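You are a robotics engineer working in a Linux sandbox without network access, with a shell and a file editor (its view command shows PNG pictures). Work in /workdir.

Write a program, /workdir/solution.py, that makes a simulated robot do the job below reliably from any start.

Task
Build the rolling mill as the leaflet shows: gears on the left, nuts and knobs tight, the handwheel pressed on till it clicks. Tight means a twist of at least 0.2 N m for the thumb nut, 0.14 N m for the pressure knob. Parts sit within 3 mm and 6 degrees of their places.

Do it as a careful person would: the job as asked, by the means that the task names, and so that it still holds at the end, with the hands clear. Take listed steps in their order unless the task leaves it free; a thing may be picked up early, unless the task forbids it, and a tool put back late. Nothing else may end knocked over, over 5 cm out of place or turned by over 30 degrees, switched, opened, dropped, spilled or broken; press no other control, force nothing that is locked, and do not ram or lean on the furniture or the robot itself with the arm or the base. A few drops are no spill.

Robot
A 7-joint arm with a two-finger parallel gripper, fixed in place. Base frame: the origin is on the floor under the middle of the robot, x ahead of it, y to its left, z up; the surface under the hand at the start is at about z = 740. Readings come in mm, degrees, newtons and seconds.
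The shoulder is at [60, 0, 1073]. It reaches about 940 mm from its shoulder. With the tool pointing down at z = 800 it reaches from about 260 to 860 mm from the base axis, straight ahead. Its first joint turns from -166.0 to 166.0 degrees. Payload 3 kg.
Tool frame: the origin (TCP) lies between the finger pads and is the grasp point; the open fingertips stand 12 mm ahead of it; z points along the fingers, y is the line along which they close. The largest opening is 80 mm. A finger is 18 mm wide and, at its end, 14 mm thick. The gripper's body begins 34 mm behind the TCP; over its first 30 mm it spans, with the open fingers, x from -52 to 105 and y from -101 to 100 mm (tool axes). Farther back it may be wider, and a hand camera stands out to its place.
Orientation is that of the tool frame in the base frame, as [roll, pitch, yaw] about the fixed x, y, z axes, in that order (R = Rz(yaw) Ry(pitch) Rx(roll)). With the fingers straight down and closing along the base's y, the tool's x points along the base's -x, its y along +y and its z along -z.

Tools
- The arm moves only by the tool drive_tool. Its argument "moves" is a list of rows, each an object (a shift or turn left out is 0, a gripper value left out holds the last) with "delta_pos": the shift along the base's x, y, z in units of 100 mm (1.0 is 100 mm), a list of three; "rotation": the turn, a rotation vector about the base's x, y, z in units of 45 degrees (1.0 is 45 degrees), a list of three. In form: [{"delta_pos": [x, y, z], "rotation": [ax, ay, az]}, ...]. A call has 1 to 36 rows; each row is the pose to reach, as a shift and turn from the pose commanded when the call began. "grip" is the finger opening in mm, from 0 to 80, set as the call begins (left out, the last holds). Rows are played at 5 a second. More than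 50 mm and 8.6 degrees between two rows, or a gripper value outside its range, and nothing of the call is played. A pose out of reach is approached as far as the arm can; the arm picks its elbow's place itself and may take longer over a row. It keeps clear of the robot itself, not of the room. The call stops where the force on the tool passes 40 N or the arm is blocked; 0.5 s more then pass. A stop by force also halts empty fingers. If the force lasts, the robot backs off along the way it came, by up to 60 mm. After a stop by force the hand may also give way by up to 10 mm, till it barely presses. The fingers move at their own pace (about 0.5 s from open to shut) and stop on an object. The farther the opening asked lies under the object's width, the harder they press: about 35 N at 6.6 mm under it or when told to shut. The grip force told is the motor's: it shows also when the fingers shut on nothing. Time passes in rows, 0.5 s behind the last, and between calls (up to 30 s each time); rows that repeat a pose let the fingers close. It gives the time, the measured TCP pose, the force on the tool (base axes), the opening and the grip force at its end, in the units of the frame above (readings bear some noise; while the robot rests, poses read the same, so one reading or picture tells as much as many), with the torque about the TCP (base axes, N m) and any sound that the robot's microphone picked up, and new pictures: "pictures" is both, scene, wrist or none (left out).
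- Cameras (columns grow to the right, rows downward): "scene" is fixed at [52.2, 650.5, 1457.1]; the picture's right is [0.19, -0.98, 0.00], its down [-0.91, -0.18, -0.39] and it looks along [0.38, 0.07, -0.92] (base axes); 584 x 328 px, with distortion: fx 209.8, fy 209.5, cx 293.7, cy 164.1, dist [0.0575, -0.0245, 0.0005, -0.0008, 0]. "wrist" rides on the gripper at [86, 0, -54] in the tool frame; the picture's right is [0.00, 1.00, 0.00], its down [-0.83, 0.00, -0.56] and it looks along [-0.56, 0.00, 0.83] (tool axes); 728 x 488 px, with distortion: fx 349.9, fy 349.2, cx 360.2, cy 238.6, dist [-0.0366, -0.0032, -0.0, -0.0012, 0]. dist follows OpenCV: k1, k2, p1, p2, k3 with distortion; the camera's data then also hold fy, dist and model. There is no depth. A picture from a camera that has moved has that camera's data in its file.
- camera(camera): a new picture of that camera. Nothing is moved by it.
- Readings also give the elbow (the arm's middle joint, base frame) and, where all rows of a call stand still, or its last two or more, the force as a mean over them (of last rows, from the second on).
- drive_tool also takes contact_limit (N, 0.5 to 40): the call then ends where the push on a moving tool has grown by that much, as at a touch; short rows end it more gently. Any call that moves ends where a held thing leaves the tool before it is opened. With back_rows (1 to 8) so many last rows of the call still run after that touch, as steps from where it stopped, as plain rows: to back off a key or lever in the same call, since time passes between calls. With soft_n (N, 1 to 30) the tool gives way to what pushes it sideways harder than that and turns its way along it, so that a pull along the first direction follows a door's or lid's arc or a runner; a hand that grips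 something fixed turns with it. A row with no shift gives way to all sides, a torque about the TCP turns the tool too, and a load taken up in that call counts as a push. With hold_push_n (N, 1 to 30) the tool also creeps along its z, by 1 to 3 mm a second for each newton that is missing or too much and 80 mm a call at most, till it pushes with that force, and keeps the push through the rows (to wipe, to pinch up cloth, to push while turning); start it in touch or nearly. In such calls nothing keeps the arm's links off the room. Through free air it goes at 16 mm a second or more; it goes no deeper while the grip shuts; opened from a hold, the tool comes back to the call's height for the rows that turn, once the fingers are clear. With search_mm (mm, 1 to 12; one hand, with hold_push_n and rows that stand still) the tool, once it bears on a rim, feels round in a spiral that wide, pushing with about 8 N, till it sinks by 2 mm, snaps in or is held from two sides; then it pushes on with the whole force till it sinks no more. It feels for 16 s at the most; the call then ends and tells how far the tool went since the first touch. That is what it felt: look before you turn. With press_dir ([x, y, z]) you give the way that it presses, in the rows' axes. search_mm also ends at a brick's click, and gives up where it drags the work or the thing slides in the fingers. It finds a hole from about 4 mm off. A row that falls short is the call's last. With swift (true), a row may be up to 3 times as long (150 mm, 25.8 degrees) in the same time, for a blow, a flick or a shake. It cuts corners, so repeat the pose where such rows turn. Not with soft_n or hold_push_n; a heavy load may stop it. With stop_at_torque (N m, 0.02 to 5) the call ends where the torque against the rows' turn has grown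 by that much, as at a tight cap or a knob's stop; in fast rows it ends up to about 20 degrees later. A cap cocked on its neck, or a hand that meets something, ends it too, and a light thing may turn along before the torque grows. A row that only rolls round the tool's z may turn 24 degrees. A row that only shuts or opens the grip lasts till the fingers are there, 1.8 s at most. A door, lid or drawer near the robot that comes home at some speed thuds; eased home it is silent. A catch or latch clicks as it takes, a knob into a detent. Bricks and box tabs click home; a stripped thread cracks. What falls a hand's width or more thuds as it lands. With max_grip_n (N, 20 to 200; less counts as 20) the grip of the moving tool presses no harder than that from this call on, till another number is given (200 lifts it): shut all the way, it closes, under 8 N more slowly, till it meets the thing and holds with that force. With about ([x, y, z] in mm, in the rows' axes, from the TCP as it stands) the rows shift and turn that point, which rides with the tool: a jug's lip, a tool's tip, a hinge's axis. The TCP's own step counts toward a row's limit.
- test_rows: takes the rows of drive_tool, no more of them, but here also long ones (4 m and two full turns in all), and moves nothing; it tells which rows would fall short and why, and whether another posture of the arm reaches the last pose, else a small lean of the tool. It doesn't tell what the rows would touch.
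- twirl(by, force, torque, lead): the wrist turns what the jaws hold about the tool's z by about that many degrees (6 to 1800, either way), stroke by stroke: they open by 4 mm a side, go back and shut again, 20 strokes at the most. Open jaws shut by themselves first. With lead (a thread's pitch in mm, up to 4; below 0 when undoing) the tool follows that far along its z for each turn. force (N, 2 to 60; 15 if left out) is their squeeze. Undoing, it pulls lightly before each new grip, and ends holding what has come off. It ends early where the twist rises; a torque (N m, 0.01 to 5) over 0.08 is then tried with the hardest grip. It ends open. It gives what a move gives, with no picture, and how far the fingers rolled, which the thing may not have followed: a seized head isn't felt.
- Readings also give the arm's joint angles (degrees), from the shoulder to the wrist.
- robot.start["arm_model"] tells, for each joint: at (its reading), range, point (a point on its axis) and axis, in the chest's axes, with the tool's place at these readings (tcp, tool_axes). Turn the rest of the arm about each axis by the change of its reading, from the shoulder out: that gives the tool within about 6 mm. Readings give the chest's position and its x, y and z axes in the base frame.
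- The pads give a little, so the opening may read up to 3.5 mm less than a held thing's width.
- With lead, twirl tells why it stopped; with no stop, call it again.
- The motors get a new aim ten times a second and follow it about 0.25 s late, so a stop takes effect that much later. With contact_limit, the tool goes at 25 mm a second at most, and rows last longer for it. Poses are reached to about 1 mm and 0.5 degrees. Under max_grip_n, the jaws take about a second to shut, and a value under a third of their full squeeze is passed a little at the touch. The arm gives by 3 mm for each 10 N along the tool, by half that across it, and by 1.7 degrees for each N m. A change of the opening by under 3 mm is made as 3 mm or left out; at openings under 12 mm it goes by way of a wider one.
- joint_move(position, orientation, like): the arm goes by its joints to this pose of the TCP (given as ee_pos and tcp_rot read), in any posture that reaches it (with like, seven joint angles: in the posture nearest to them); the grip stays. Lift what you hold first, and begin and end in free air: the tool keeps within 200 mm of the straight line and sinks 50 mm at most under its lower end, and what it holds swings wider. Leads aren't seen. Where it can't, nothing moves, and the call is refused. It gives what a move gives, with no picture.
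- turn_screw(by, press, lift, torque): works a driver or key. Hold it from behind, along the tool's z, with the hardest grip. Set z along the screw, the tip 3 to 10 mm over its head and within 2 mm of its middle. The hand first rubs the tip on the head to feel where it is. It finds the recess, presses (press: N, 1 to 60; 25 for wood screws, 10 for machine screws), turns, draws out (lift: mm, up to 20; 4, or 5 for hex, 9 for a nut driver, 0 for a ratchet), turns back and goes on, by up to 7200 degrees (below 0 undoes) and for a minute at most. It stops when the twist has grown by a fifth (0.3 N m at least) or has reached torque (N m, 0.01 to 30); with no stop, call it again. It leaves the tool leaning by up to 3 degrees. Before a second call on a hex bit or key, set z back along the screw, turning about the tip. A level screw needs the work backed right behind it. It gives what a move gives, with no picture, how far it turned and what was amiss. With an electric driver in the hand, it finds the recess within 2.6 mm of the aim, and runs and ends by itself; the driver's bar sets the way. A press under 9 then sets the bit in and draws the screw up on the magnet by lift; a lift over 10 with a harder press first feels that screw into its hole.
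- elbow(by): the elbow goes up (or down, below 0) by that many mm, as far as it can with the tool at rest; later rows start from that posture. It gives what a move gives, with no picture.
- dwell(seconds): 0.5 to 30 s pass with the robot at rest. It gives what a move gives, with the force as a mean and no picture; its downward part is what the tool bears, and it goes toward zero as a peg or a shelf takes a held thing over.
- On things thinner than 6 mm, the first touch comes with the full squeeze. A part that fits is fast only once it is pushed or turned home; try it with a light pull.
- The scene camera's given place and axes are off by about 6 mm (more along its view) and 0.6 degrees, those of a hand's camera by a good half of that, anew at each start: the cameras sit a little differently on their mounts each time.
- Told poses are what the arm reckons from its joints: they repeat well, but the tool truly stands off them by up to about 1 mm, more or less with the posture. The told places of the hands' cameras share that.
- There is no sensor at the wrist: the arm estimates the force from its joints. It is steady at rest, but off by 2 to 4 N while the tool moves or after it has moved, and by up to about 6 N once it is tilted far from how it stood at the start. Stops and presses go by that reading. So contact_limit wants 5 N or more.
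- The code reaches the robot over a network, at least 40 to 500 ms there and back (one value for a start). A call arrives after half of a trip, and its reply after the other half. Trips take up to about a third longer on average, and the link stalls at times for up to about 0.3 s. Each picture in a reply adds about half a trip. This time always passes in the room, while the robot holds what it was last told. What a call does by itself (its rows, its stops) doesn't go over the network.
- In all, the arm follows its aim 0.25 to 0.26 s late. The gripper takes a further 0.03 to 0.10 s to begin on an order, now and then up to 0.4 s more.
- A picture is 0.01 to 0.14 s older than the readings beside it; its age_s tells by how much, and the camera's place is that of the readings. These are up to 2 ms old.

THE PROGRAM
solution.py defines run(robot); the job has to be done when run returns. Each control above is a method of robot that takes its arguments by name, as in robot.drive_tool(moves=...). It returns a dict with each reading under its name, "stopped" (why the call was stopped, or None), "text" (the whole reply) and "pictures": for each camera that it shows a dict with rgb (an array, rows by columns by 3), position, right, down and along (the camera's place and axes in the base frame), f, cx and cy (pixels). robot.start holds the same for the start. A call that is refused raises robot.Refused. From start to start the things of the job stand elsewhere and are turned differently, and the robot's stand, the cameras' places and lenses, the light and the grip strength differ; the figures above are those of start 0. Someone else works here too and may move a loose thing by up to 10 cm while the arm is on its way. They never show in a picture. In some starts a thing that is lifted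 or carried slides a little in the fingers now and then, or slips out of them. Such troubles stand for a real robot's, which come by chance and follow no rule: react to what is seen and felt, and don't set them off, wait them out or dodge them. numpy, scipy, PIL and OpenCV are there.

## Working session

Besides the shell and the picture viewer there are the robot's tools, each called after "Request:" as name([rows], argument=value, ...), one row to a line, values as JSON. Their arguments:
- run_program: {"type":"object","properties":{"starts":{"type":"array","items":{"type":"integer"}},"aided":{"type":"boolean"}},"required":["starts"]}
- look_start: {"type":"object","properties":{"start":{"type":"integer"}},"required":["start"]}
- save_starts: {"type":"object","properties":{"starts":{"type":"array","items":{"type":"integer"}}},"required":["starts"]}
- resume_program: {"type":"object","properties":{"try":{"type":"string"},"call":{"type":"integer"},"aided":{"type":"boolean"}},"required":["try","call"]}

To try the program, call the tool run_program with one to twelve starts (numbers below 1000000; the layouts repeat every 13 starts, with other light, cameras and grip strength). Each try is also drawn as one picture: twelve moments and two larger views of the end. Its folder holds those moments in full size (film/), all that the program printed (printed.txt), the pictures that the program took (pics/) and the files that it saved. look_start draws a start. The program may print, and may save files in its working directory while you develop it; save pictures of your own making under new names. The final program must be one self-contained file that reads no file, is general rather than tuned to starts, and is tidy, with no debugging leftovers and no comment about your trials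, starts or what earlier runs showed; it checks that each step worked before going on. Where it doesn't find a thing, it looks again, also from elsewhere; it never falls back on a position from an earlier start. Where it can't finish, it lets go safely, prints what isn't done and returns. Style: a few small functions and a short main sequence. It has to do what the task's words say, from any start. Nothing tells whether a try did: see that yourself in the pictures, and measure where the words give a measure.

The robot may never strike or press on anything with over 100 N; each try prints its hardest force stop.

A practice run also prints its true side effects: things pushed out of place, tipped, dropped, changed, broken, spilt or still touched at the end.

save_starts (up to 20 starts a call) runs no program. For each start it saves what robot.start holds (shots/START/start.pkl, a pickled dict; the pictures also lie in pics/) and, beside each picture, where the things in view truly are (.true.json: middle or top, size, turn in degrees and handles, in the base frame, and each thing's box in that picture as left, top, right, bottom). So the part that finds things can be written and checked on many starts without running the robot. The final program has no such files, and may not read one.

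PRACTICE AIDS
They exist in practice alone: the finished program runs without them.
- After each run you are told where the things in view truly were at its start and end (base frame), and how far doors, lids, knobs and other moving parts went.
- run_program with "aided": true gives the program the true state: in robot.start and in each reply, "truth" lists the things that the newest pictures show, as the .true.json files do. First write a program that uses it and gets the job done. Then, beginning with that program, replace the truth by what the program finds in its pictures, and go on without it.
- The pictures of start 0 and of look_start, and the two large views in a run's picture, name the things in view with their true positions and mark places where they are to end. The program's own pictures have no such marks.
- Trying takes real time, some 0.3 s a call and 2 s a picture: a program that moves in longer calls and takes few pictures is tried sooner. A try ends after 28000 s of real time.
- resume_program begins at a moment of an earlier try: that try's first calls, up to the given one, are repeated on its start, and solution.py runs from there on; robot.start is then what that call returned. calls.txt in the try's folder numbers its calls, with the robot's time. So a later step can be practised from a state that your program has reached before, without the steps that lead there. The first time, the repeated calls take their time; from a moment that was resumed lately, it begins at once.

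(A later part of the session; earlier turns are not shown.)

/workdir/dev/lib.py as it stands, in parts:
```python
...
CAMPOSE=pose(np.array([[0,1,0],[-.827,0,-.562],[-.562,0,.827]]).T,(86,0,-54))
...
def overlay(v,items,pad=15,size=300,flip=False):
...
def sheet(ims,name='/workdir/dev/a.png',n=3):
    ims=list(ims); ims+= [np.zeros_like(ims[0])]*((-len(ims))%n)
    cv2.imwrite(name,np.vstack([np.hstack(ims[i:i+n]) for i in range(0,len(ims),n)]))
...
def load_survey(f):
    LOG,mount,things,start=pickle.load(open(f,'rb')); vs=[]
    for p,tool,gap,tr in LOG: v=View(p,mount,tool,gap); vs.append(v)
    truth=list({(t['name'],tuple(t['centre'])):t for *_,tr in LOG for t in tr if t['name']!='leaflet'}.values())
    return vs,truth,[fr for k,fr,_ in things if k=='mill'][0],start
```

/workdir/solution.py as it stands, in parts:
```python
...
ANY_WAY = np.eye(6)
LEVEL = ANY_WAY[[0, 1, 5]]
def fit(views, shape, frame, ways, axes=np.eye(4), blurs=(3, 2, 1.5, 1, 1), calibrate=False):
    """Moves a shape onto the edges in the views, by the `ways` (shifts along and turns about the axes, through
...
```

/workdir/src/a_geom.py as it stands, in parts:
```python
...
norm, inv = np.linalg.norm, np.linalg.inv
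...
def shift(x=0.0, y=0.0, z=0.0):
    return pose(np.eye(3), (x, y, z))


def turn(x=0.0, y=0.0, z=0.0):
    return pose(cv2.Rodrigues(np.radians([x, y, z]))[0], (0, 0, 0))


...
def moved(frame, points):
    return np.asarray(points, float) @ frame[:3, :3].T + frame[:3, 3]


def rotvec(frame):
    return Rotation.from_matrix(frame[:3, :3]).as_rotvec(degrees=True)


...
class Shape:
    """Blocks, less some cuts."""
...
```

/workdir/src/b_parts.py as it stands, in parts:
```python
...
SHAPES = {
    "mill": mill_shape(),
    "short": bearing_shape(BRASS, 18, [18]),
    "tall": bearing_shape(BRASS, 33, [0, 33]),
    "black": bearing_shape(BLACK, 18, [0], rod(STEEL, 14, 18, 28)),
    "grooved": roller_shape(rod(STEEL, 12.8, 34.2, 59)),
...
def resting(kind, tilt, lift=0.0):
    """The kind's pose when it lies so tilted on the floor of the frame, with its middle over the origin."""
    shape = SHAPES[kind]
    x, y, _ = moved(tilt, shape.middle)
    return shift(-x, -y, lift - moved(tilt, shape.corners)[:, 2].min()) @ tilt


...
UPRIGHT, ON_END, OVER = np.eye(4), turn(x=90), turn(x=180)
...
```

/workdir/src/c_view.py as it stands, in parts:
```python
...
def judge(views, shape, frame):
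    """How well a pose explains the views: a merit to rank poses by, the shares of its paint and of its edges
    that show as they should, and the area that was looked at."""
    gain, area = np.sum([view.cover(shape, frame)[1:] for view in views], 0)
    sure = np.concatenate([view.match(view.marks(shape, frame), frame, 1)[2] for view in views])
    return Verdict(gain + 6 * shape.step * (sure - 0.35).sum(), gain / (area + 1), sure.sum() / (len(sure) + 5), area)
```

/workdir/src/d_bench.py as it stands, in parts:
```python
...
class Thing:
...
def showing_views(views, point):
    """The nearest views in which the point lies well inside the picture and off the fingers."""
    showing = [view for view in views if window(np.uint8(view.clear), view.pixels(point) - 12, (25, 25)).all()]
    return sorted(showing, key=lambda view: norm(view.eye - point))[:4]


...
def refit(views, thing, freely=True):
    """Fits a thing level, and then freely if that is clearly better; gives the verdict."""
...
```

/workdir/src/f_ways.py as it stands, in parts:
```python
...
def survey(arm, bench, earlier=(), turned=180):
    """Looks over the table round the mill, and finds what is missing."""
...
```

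```bash
cd /workdir; export OMP_NUM_THREADS=1; cat > dev/t1.py <<'E'
exec(open('dev/lib.py').read())
ims=[]
for s,name,xy,kinds in ((18,'tall bearing',(289,330),('tall','short')),(19,'plain roller',(111,807),('plain','grooved')),(20,'thumb nut',(84,496),('nut',)),(20,'thumb nut',(114,453),('nut',))):
    vs,truth,M,start=load_survey(f'runs/025_start{s}/survey.pkl')
    t=min(truth,key=lambda t:norm(np.array(t['centre'][:2])-xy)); c=np.array(t['centre']); sv=showing_views(vs,c)
    for k in kinds:
        sh=SHAPES[k]; best=None
        for d in ((0,) if 'roll' not in name else (90,-90)):
            th=Thing(k,shift(c[0],c[1],740)@turn(z=t['yaw']+d)@resting(k,UPRIGHT,6*('roll' in name))@shift(-12*(k=='grooved')),sh); v=refit(sv,th)
            if best is None or v>best[0]: best=v,th
        print(s,k,np.array(best[0]),best[1].middle,c,[round(norm(v.eye-c)) for v in sv])
        ims+=([overlay(v,[(sh,best[1].frame)],pad=10,size=220) for v in sv]+[np.zeros((220,220,3),np.uint8)]*4)[:4]
sheet(ims,n=8)
for s in (15,17,18,19,20,21,22):
    vs,truth,M,start=load_survey(f'runs/025_start{s}/survey.pkl'); sh=SHAPES['mill']; m0=vs[0].mount
    used=vs[4:8]+showing_views(vs[:4],moved(M,sh.middle)); print(s,m0[:3,3],rotvec(m0),np.array(judge(used,sh,M))[1:3],end=' ')
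    f=fit(used,sh,M,ANY_WAY[[0,1,2,5]],calibrate=True); m=used[0].mount; print('free z',(f-M)[:3,3],m[:3,3],rotvec(m),np.array(judge(used,sh,f))[1:3])
E
python3 dev/t1.py
```

```text
18 tall [9723.93    0.71    0.81 6304.87] [290.23 330.45 756.5 ] [289. 330. 756.] [354, 356, 429, 484]
18 short [5638.99    0.75    0.55 4925.82] [289.81 330.07 749.  ] [289. 330. 756.] [354, 356, 429, 484]
19 plain [18859.98     0.85     0.6  15702.92] [111.6  807.44 763.82] [111. 807. 764.] [344, 388, 402, 409]
19 grooved [17337.37     0.85     0.59 14639.2 ] [104.24 817.12 763.82] [111. 807. 764.] [344, 388, 402, 409]
20 nut [2982.02    0.68    0.51 2540.92] [ 82.26 495.38 748.39] [ 84. 496. 747.] [297, 329, 359, 407]
20 nut [3114.78    0.64    0.57 2512.24] [112.3 453.2 747.5] [114. 453. 747.] [312, 353, 436, 475]
15 [ 1.89 -1.98 -3.14] [ 0.59 -0.05  0.61] [0.89 0.67] free z [ 0.01  0.06 -0.67] [ 1.83 -3.12 -2.49] [ 0.45 -0.03  0.61] [0.89 0.68]
17 [ 2.62  0.09 -4.62] [0.4  0.36 0.21] [0.87 0.7 ] free z [ 0.02  0.02 -0.17] [ 2.66 -0.12 -4.46] [0.37 0.35 0.21] [0.87 0.7 ]
18 [-3.5   0.3   6.18] [ 0.06  0.33 -0.51] [0.86 0.71] free z [-0.05 -0.06  0.94] [-3.15  1.45  5.35] [ 0.18  0.26 -0.51] [0.86 0.72]
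19 [-3.06 -1.32 -4.99] [-0.55  0.27  0.15] [0.84 0.66] free z [-0.02 -0.25  2.41] [-3.02  1.69 -6.68] [-0.2   0.25  0.2 ] [0.84 0.68]
20 [-4.19 -1.23  0.67] [-0.76  1.07  0.24] [0.87 0.5 ] free z [-1.07  0.17  0.67] [1.13 4.93 1.82] [0.09 0.32 0.08] [0.88 0.71]
21 [-4.07 -0.6  -4.68] [-0.11  0.56 -0.31] [0.85 0.71] free z [-0.11 -0.05  1.58] [-4.21  1.46 -6.03] [ 0.12  0.59 -0.32] [0.86 0.73]
22 [3.68 1.29 5.53] [0.56 0.14 0.08] [0.83 0.63] free z [-0.02 -0.02  0.52] [3.7  1.88 5.21] [0.63 0.14 0.08] [0.83 0.63]
```

View /workdir/dev/a.png

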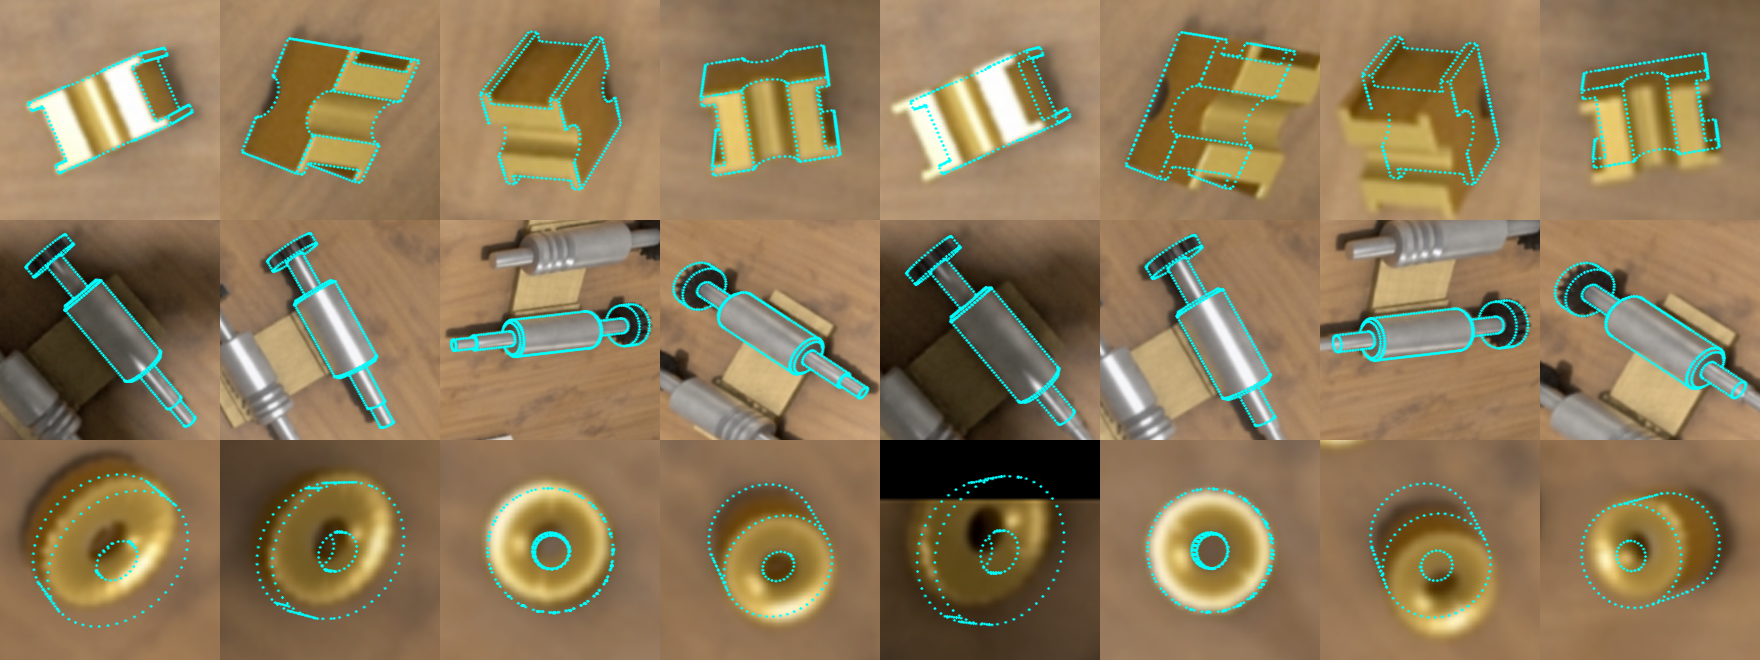

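```bash
cd /workdir; export OMP_NUM_THREADS=1; cat > dev/t1.py <<'E'
exec(open('dev/lib.py').read())
ims=[]
def fingers(vs):
    out=[]
    for v in vs:
        sh,T=v.fingers; sc=v.screens; v.screens=[]
        f=fit([v],sh,T,ANY_WAY[:3],axes=T,blurs=(4,3,3,2,2,1.5,1.5,1,1)); v.screens=sc; out.append((inv(T)@f)[:3,3])
    return np.median(out,0),np.std(out,0),f
for s in (15,17,18,19,20,21,22):
    vs,truth,M,start=load_survey(f'runs/025_start{s}/survey.pkl'); sh=SHAPES['mill']
    used=vs[4:8]+showing_views(vs[:4],moved(M,sh.middle)); print(s,end=' ')
    for ways,u in ((LEVEL,used),(ANY_WAY[[0,1,2,5]],used),(ANY_WAY[[0,1,2,5]],used+showing_views(vs[8:],moved(M,sh.middle)))):
        f=fit(u,sh,M,ways,blurs=(4,3,2,2,2,1.5,1.5,1.5,1,1,1,1),calibrate=True); m=u[0].mount
        for v in vs: v.mount=m
        a,b,F=fingers(vs[4:]); print('z %.1f'%(f[2,3]-740),(CAMPOSE@m@inv(CAMPOSE))[:3,3],a,end=' | ')
    print(b); v=vs[-1]; ims.append(overlay(v,[(Shape(v.fingers[0].blocks[:1]),F)],size=380))
sheet(ims,n=4)
E
python3 dev/t1.py
```

```text
15 z 0.0 [ 4.14  1.4  -0.39] [0.12 0.01 0.18] | z -0.7 [4.42 1.34 0.43] [0.67 0.1  0.24] | z -0.9 [4.38 1.48 1.45] [-0.33  0.13 -0.17] | [0.59 0.37 0.66]
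17 z 0.0 [ 2.87  3.09 -3.25] [-0.09 -0.84  0.28] | z -0.2 [ 2.96  3.09 -3.03] [ 0.06 -0.84  0.26] | z -0.8 [ 3.18  3.28 -1.91] [-0.36 -0.6   0.48] | [0.45 0.43 0.54]
18 z 0.0 [-3.46 -2.36  5.03] [ 0.4   0.48 -0.4 ] | z 1.0 [-4.07 -2.37  3.86] [0.16 0.37 0.31] | z 0.4 [-4.1  -2.35  5.39] [0.11 0.48 0.15] | [0.44 0.42 0.29]
19 z 0.0 [ 3.37 -2.8  -4.14] [ 0.51 -0.37 -1.06] | z 2.5 [ 2.09 -2.78 -6.86] [-0.46 -0.52  0.49] | z 2.2 [ 2.46 -2.97 -5.92] [-0.1  -0.73  1.06] | [0.79 0.4  0.72]
20 z 0.0 [-5.04  1.78 -0.46] [ 0.69 -0.08  0.08] | z 0.8 [-5.32  1.73 -1.32] [-0.46 -0.13  0.72] | z 1.1 [-6.1   1.85 -1.24] [-1.18  0.03  0.64] | [0.98 0.27 0.74]
21 z 0.0 [ 3.01 -2.95 -3.63] [-0.1  -0.26 -0.28] | z 1.6 [ 2.27 -3.04 -5.63] [-0.53 -0.32  0.86] | z 0.9 [ 2.61 -2.89 -4.51] [ 0.45 -0.21  0.22] | [0.66 0.46 0.32]
22 z 0.0 [-3.7   3.84  4.84] [0.41 0.61 0.01] | z 0.6 [-3.91  3.87  4.18] [ 0.27  0.59 -0.23] | z -0.1 [-3.59  3.59  5.22] [0.29 0.32 0.07] | [0.52 0.3  0.62]
```

View /workdir/dev/a.png

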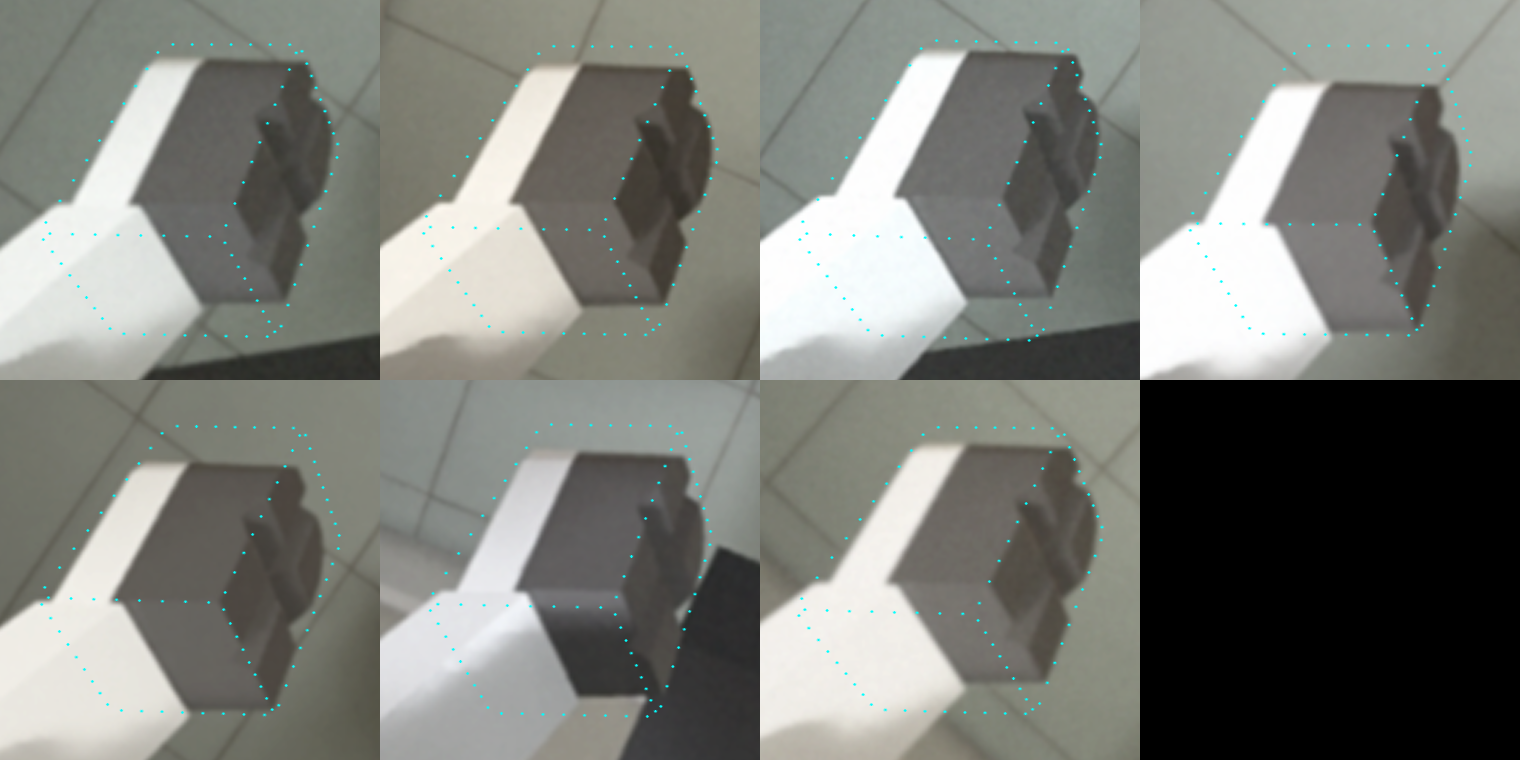

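```bash
cd /workdir; ls -la . src dev; wc -l src/*; cat dev/mk.sh; cat src/a_geom.py
```

```text
.:
total 80
drwxr-xr-x  9 agent agent  4096 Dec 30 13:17 .
drwxr-xr-x 22 root  root   4096 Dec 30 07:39 ..
drwxr-xr-x  2 agent agent  4096 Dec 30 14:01 dev
drwxr-xr-x  3 agent agent  4096 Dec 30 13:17 old
drwxr-xr-x  2 agent agent  4096 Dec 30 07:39 pics
drwxr-xr-x 48 agent agent  4096 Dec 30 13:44 runs
drwxr-xr-x 15 agent agent  4096 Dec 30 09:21 shots
-rw-r--r--  1 agent agent 44898 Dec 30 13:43 solution.py
drwxr-xr-x  2 agent agent  4096 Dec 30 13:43 src
drwxr-xr-x  3 agent agent  4096 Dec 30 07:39 start0

dev:
total 23800
drwxr-xr-x 2 agent agent     4096 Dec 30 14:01 .
drwxr-xr-x 9 agent agent     4096 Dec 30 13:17 ..
-rw-r--r-- 1 agent agent   817676 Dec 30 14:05 a.png
-rw-r--r-- 1 agent agent  2049534 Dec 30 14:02 b.png
-rw-r--r-- 1 agent agent     8158 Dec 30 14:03 bench15.pkl
-rw-r--r-- 1 agent agent     8102 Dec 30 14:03 bench17.pkl
-rw-r--r-- 1 agent agent     8253 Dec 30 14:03 bench18.pkl
-rw-r--r-- 1 agent agent     7914 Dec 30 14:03 bench19.pkl
-rw-r--r-- 1 agent agent     8293 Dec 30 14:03 bench20.pkl
-rw-r--r-- 1 agent agent     7966 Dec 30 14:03 bench21.pkl
-rw-r--r-- 1 agent agent     8058 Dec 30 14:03 bench22.pkl
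-rw-r--r-- 1 agent agent  1638574 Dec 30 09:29 c.png
-rw-r--r-- 1 agent agent     2549 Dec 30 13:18 c1.py
-rw-r--r-- 1 agent agent     1885 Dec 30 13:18 c2.py
-rw-r--r-- 1 agent agent 11856426 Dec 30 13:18 col.pkl
-rw-r--r-- 1 agent agent     2376 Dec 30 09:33 dim.py
-rw-r--r-- 1 agent agent     1185 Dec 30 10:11 e1.py
-rw-r--r-- 1 agent agent     1064 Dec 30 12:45 e2.py
-rw-r--r-- 1 agent agent     1310 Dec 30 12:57 e3.py
-rw-r--r-- 1 agent agent     2742 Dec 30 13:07 e4.py
-rw-r--r-- 1 agent agent      167 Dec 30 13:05 e5.py
-rw-r--r-- 1 agent agent      319 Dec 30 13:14 e6.py
-rw-r--r-- 1 agent agent      823 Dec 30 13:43 e7.py
-rw-r--r-- 1 agent agent     3115 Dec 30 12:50 exp_head.py
-rw-r--r-- 1 agent agent      630 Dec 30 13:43 fake.py
-rw-r--r-- 1 agent agent      745 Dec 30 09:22 geo.py
-rw-r--r-- 1 agent agent      338 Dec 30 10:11 ik1.py
-rw-r--r-- 1 agent agent      971 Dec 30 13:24 lay.py
-rw-r--r-- 1 agent agent      708 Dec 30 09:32 leaf.py
-rw-r--r-- 1 agent agent     3385 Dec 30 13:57 lib.py
-rw-r--r-- 1 agent agent    20911 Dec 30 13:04 lib0.py
-rw-r--r-- 1 agent agent      752 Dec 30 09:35 m1.py
-rw-r--r-- 1 agent agent     3291 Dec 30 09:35 m2.py
-rwxr-xr-x 1 agent agent      230 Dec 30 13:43 mk.sh
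-rw-r--r-- 1 agent agent      278 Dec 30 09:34 mount12.pkl
-rw-r--r-- 1 agent agent      278 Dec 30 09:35 mount12b.pkl
-rw-r--r-- 1 agent agent      369 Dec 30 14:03 o1.txt
-rw-r--r-- 1 agent agent      278 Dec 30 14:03 o2.txt
-rw-r--r-- 1 agent agent      860 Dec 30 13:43 p1.py
-rw-r--r-- 1 agent agent      749 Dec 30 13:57 p2.py
-rw-r--r-- 1 agent agent      909 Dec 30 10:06 pv.py
-rw-r--r-- 1 agent agent  3918223 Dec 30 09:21 scenes.png
-rw-r--r-- 1 agent agent      705 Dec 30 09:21 sheet.py
-rw-r--r-- 1 agent agent      953 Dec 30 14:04 t1.py
-rw-r--r-- 1 agent agent      973 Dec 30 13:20 t2.py
-rw-r--r-- 1 agent agent      499 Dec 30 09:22 truth.py
-rw-r--r-- 1 agent agent  3850737 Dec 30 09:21 wrists.png

src:
total 60
drwxr-xr-x 2 agent agent  4096 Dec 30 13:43 .
drwxr-xr-x 9 agent agent  4096 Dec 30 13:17 ..
-rw-r--r-- 1 agent agent  6768 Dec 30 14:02 a_geom.py
-rw-r--r-- 1 agent agent  4743 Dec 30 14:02 b_parts.py
-rw-r--r-- 1 agent agent 11748 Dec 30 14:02 c_view.py
-rw-r--r-- 1 agent agent  6794 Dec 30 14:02 d_bench.py
-rw-r--r-- 1 agent agent  7543 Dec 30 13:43 e_arm.py
-rw-r--r-- 1 agent agent  7861 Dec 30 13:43 f_ways.py
  164 src/a_geom.py
   87 src/b_parts.py
  204 src/c_view.py
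  145 src/d_bench.py
  152 src/e_arm.py
  153 src/f_ways.py
  905 total
#!/bin/bash
# builds solution.py: sources + the given dev files
cd /workdir; cat src/[a-z]_*.py "$@" > solution.py; python3 -m pyflakes solution.py 2>/dev/null | head; python3 -c "import ast;ast.parse(open('solution.py').read())"
"""Builds the rolling mill: finds the parts with the hand camera, by fitting their shapes to the
pictures, and sets them in the leaflet's order, checking each step by sight and touch."""
import itertools
from collections import Counter, namedtuple
from dataclasses import dataclass
from functools import cached_property, lru_cache

import cv2
import numpy as np
from scipy.spatial import ConvexHull
from scipy.spatial.transform import Rotation

norm, inv = np.linalg.norm, np.linalg.inv


class Trouble(Exception):
    """A step did not go as meant."""


# ---------------------------------------------------------------- poses (4 x 4 matrices, mm and degrees)

def pose(axes, place):
    out = np.eye(4)
    out[:3, :3], out[:3, 3] = axes, place
    return out


def shift(x=0.0, y=0.0, z=0.0):
    return pose(np.eye(3), (x, y, z))


def turn(x=0.0, y=0.0, z=0.0):
    return pose(cv2.Rodrigues(np.radians([x, y, z]))[0], (0, 0, 0))


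def twist(six):
    return shift(*six[:3]) @ turn(*six[3:])


def moved(frame, points):
    return np.asarray(points, float) @ frame[:3, :3].T + frame[:3, 3]


def rotvec(frame):
    return Rotation.from_matrix(frame[:3, :3]).as_rotvec(degrees=True)


def heading(vector):
    return float(np.degrees(np.arctan2(vector[1], vector[0])))


def unit(vectors):
    return vectors / np.maximum(norm(vectors, axis=-1, keepdims=True), 1e-9)


def angle(a, b):
    return np.degrees(np.arccos(np.clip(np.dot(a, b) / norm(a) / norm(b), -1, 1)))


def apart(a, b):
    return norm(a[:3, 3] - b[:3, 3])


# ---------------------------------------------------------------- shapes

class Block:
    """A convex solid between two rings of corners."""

    def __init__(self, low, high, paint, round_=False):
        self.low, self.high, self.paint, self.round = np.array(low, float), np.array(high, float), paint, round_
        self.corners = np.vstack([self.low, self.high])
        self.planes = np.unique(ConvexHull(self.corners).equations.round(6), axis=0)

    def at(self, frame):
        return Block(moved(frame, self.low), moved(frame, self.high), self.paint, self.round)

    def outside(self, points):
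        """About how far the points lie outside (below 0 inside)."""
        return (points @ self.planes[:, :3].T + self.planes[:, 3]).max(-1)

    def span(self, points, eye, grow):
        """Where the lines from the points (0) to the eye (1) enter and leave the block."""
        slope = self.planes[:, :3] @ (eye - points).T + 1e-12
        t = (grow - self.planes[:, 3:] - self.planes[:, :3] @ points.T) / slope
        return np.where(slope < 0, t, 0).max(0, initial=0), np.where(slope > 0, t, 1).min(0, initial=1)

    def edges(self, step):
        """Rows of point, direction and, on a round side, the normal that makes it an outline."""
        flat = np.zeros_like(self.low)
        outward = self.low - self.low.mean(0) + self.high - self.high.mean(0)
        along = unit(self.high - self.low)
        outward = unit(outward - along * (outward * along).sum(1, keepdims=True)) * self.round
        rows = []
        for starts, ends, normals in ((self.low, np.roll(self.low, 1, 0), flat),
                                      (self.high, np.roll(self.high, 1, 0), flat), (self.low, self.high, outward)):
            for a, b, normal in zip(starts, ends, normals):
                count = max(1, int(norm(b - a) / step + 0.37))
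                rows += [np.r_[a + (b - a) * (i + 0.5) / count, unit(b - a), normal] for i in range(count)]
        return np.array(rows)

    def skin(self, step):
        """Points all over its faces."""
        spans = zip(self.corners.min(0), self.corners.max(0))
        grid = np.stack(np.meshgrid(*(np.linspace(a, b, int((b - a) / step) + 2) for a, b in spans)), -1).reshape(-1, 3)
        return np.vstack([self.corners, self.edges(step)[:, :3], grid[abs(self.outside(grid) + step / 4) < step / 3]])


SQUARE = np.array([(-1, -1), (1, -1), (1, 1), (-1, 1)])


def box(paint, width, depth, z0, z1, x=0.0, y=0.0, taper=0.0):
    return Block(*(np.c_[SQUARE * (width / 2 - less, depth / 2 - less) + (x, y), [z] * 4]
                   for z, less in ((z0, 0), (z1, taper))), paint)


def rod(paint, width, z0, z1, x=0.0, y=0.0, taper=0.0):
    angles = np.radians(np.arange(0, 360, 15))
    circle = 1.004 * np.c_[np.cos(angles), np.sin(angles)]
    return Block(*(np.c_[circle * (width / 2 - less) + (x, y), [z] * len(angles)]
                   for z, less in ((z0, 0), (z1, taper))), paint, round_=True)


class Shape:
    """Blocks, less some cuts."""

    def __init__(self, blocks, cuts=(), step=2.0):
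        self.blocks, self.cuts, self.step = list(blocks), list(cuts), step
        self.corners = np.vstack([block.corners for block in self.blocks])
        self.middle, self.half = (self.corners.max(0) + self.corners.min(0)) / 2, np.ptp(self.corners, axis=0) / 2
        self.paints, self.face = {block.paint for block in self.blocks}, 4 * np.sort(self.half)[:2].prod()

    @cached_property
    def skin(self):
        return np.vstack([block.skin(2.5 * self.step) for block in self.blocks])

    @cached_property
    def edges(self):
        """The blocks' edge rows that are true edges of the whole."""
        rows = np.vstack([block.edges(self.step) for block in self.blocks + self.cuts])
        points, along = rows[:, :3], rows[:, 3:6]
        across = unit(np.cross(along, (0.31, 0.53, 0.79)))
        angles = np.radians(np.arange(0, 360, 15))[:, None, None]
        ring = points + 0.4 * (np.cos(angles) * across + np.sin(angles) * np.cross(along, across))
        solid = np.any([block.outside(ring) < 0 for block in self.blocks], 0)
        filled = (solid & np.all([cut.outside(ring) > 0 for cut in self.cuts], 0)).sum(0)
        return rows[(filled > 0) & (filled < 23) & ((abs(filled - 12) > 1) | rows[:, 6:].any(1))]

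    def hides(self, points, eye, grow=-0.15):
        hidden = np.zeros(len(points), bool)
        tunnels = [cut.span(points, eye, -grow) for cut in self.cuts]
        for block in self.blocks:
            enter, leave = block.span(points, eye, grow)
            hidden |= (enter < leave) & np.all([(a > enter) | (b < leave) for a, b in tunnels], 0)
        return hidden

    def seen_from(self, eye):
        """The edge rows that show from the eye (in the shape's own frame)."""
        rows = self.edges[abs((unit(eye - self.edges[:, :3]) * self.edges[:, 6:]).sum(1)) < 0.131]
        return rows[~self.hides(rows[:, :3], eye)]

    def room(self, points, limit):
        """The least gap to the points (below 0 where they lie inside), or the limit if that is less."""
        points = points[(abs(points - self.middle) - self.half).max(1) < limit]
        return min(block.outside(points).min(initial=limit) for block in self.blocks)
```

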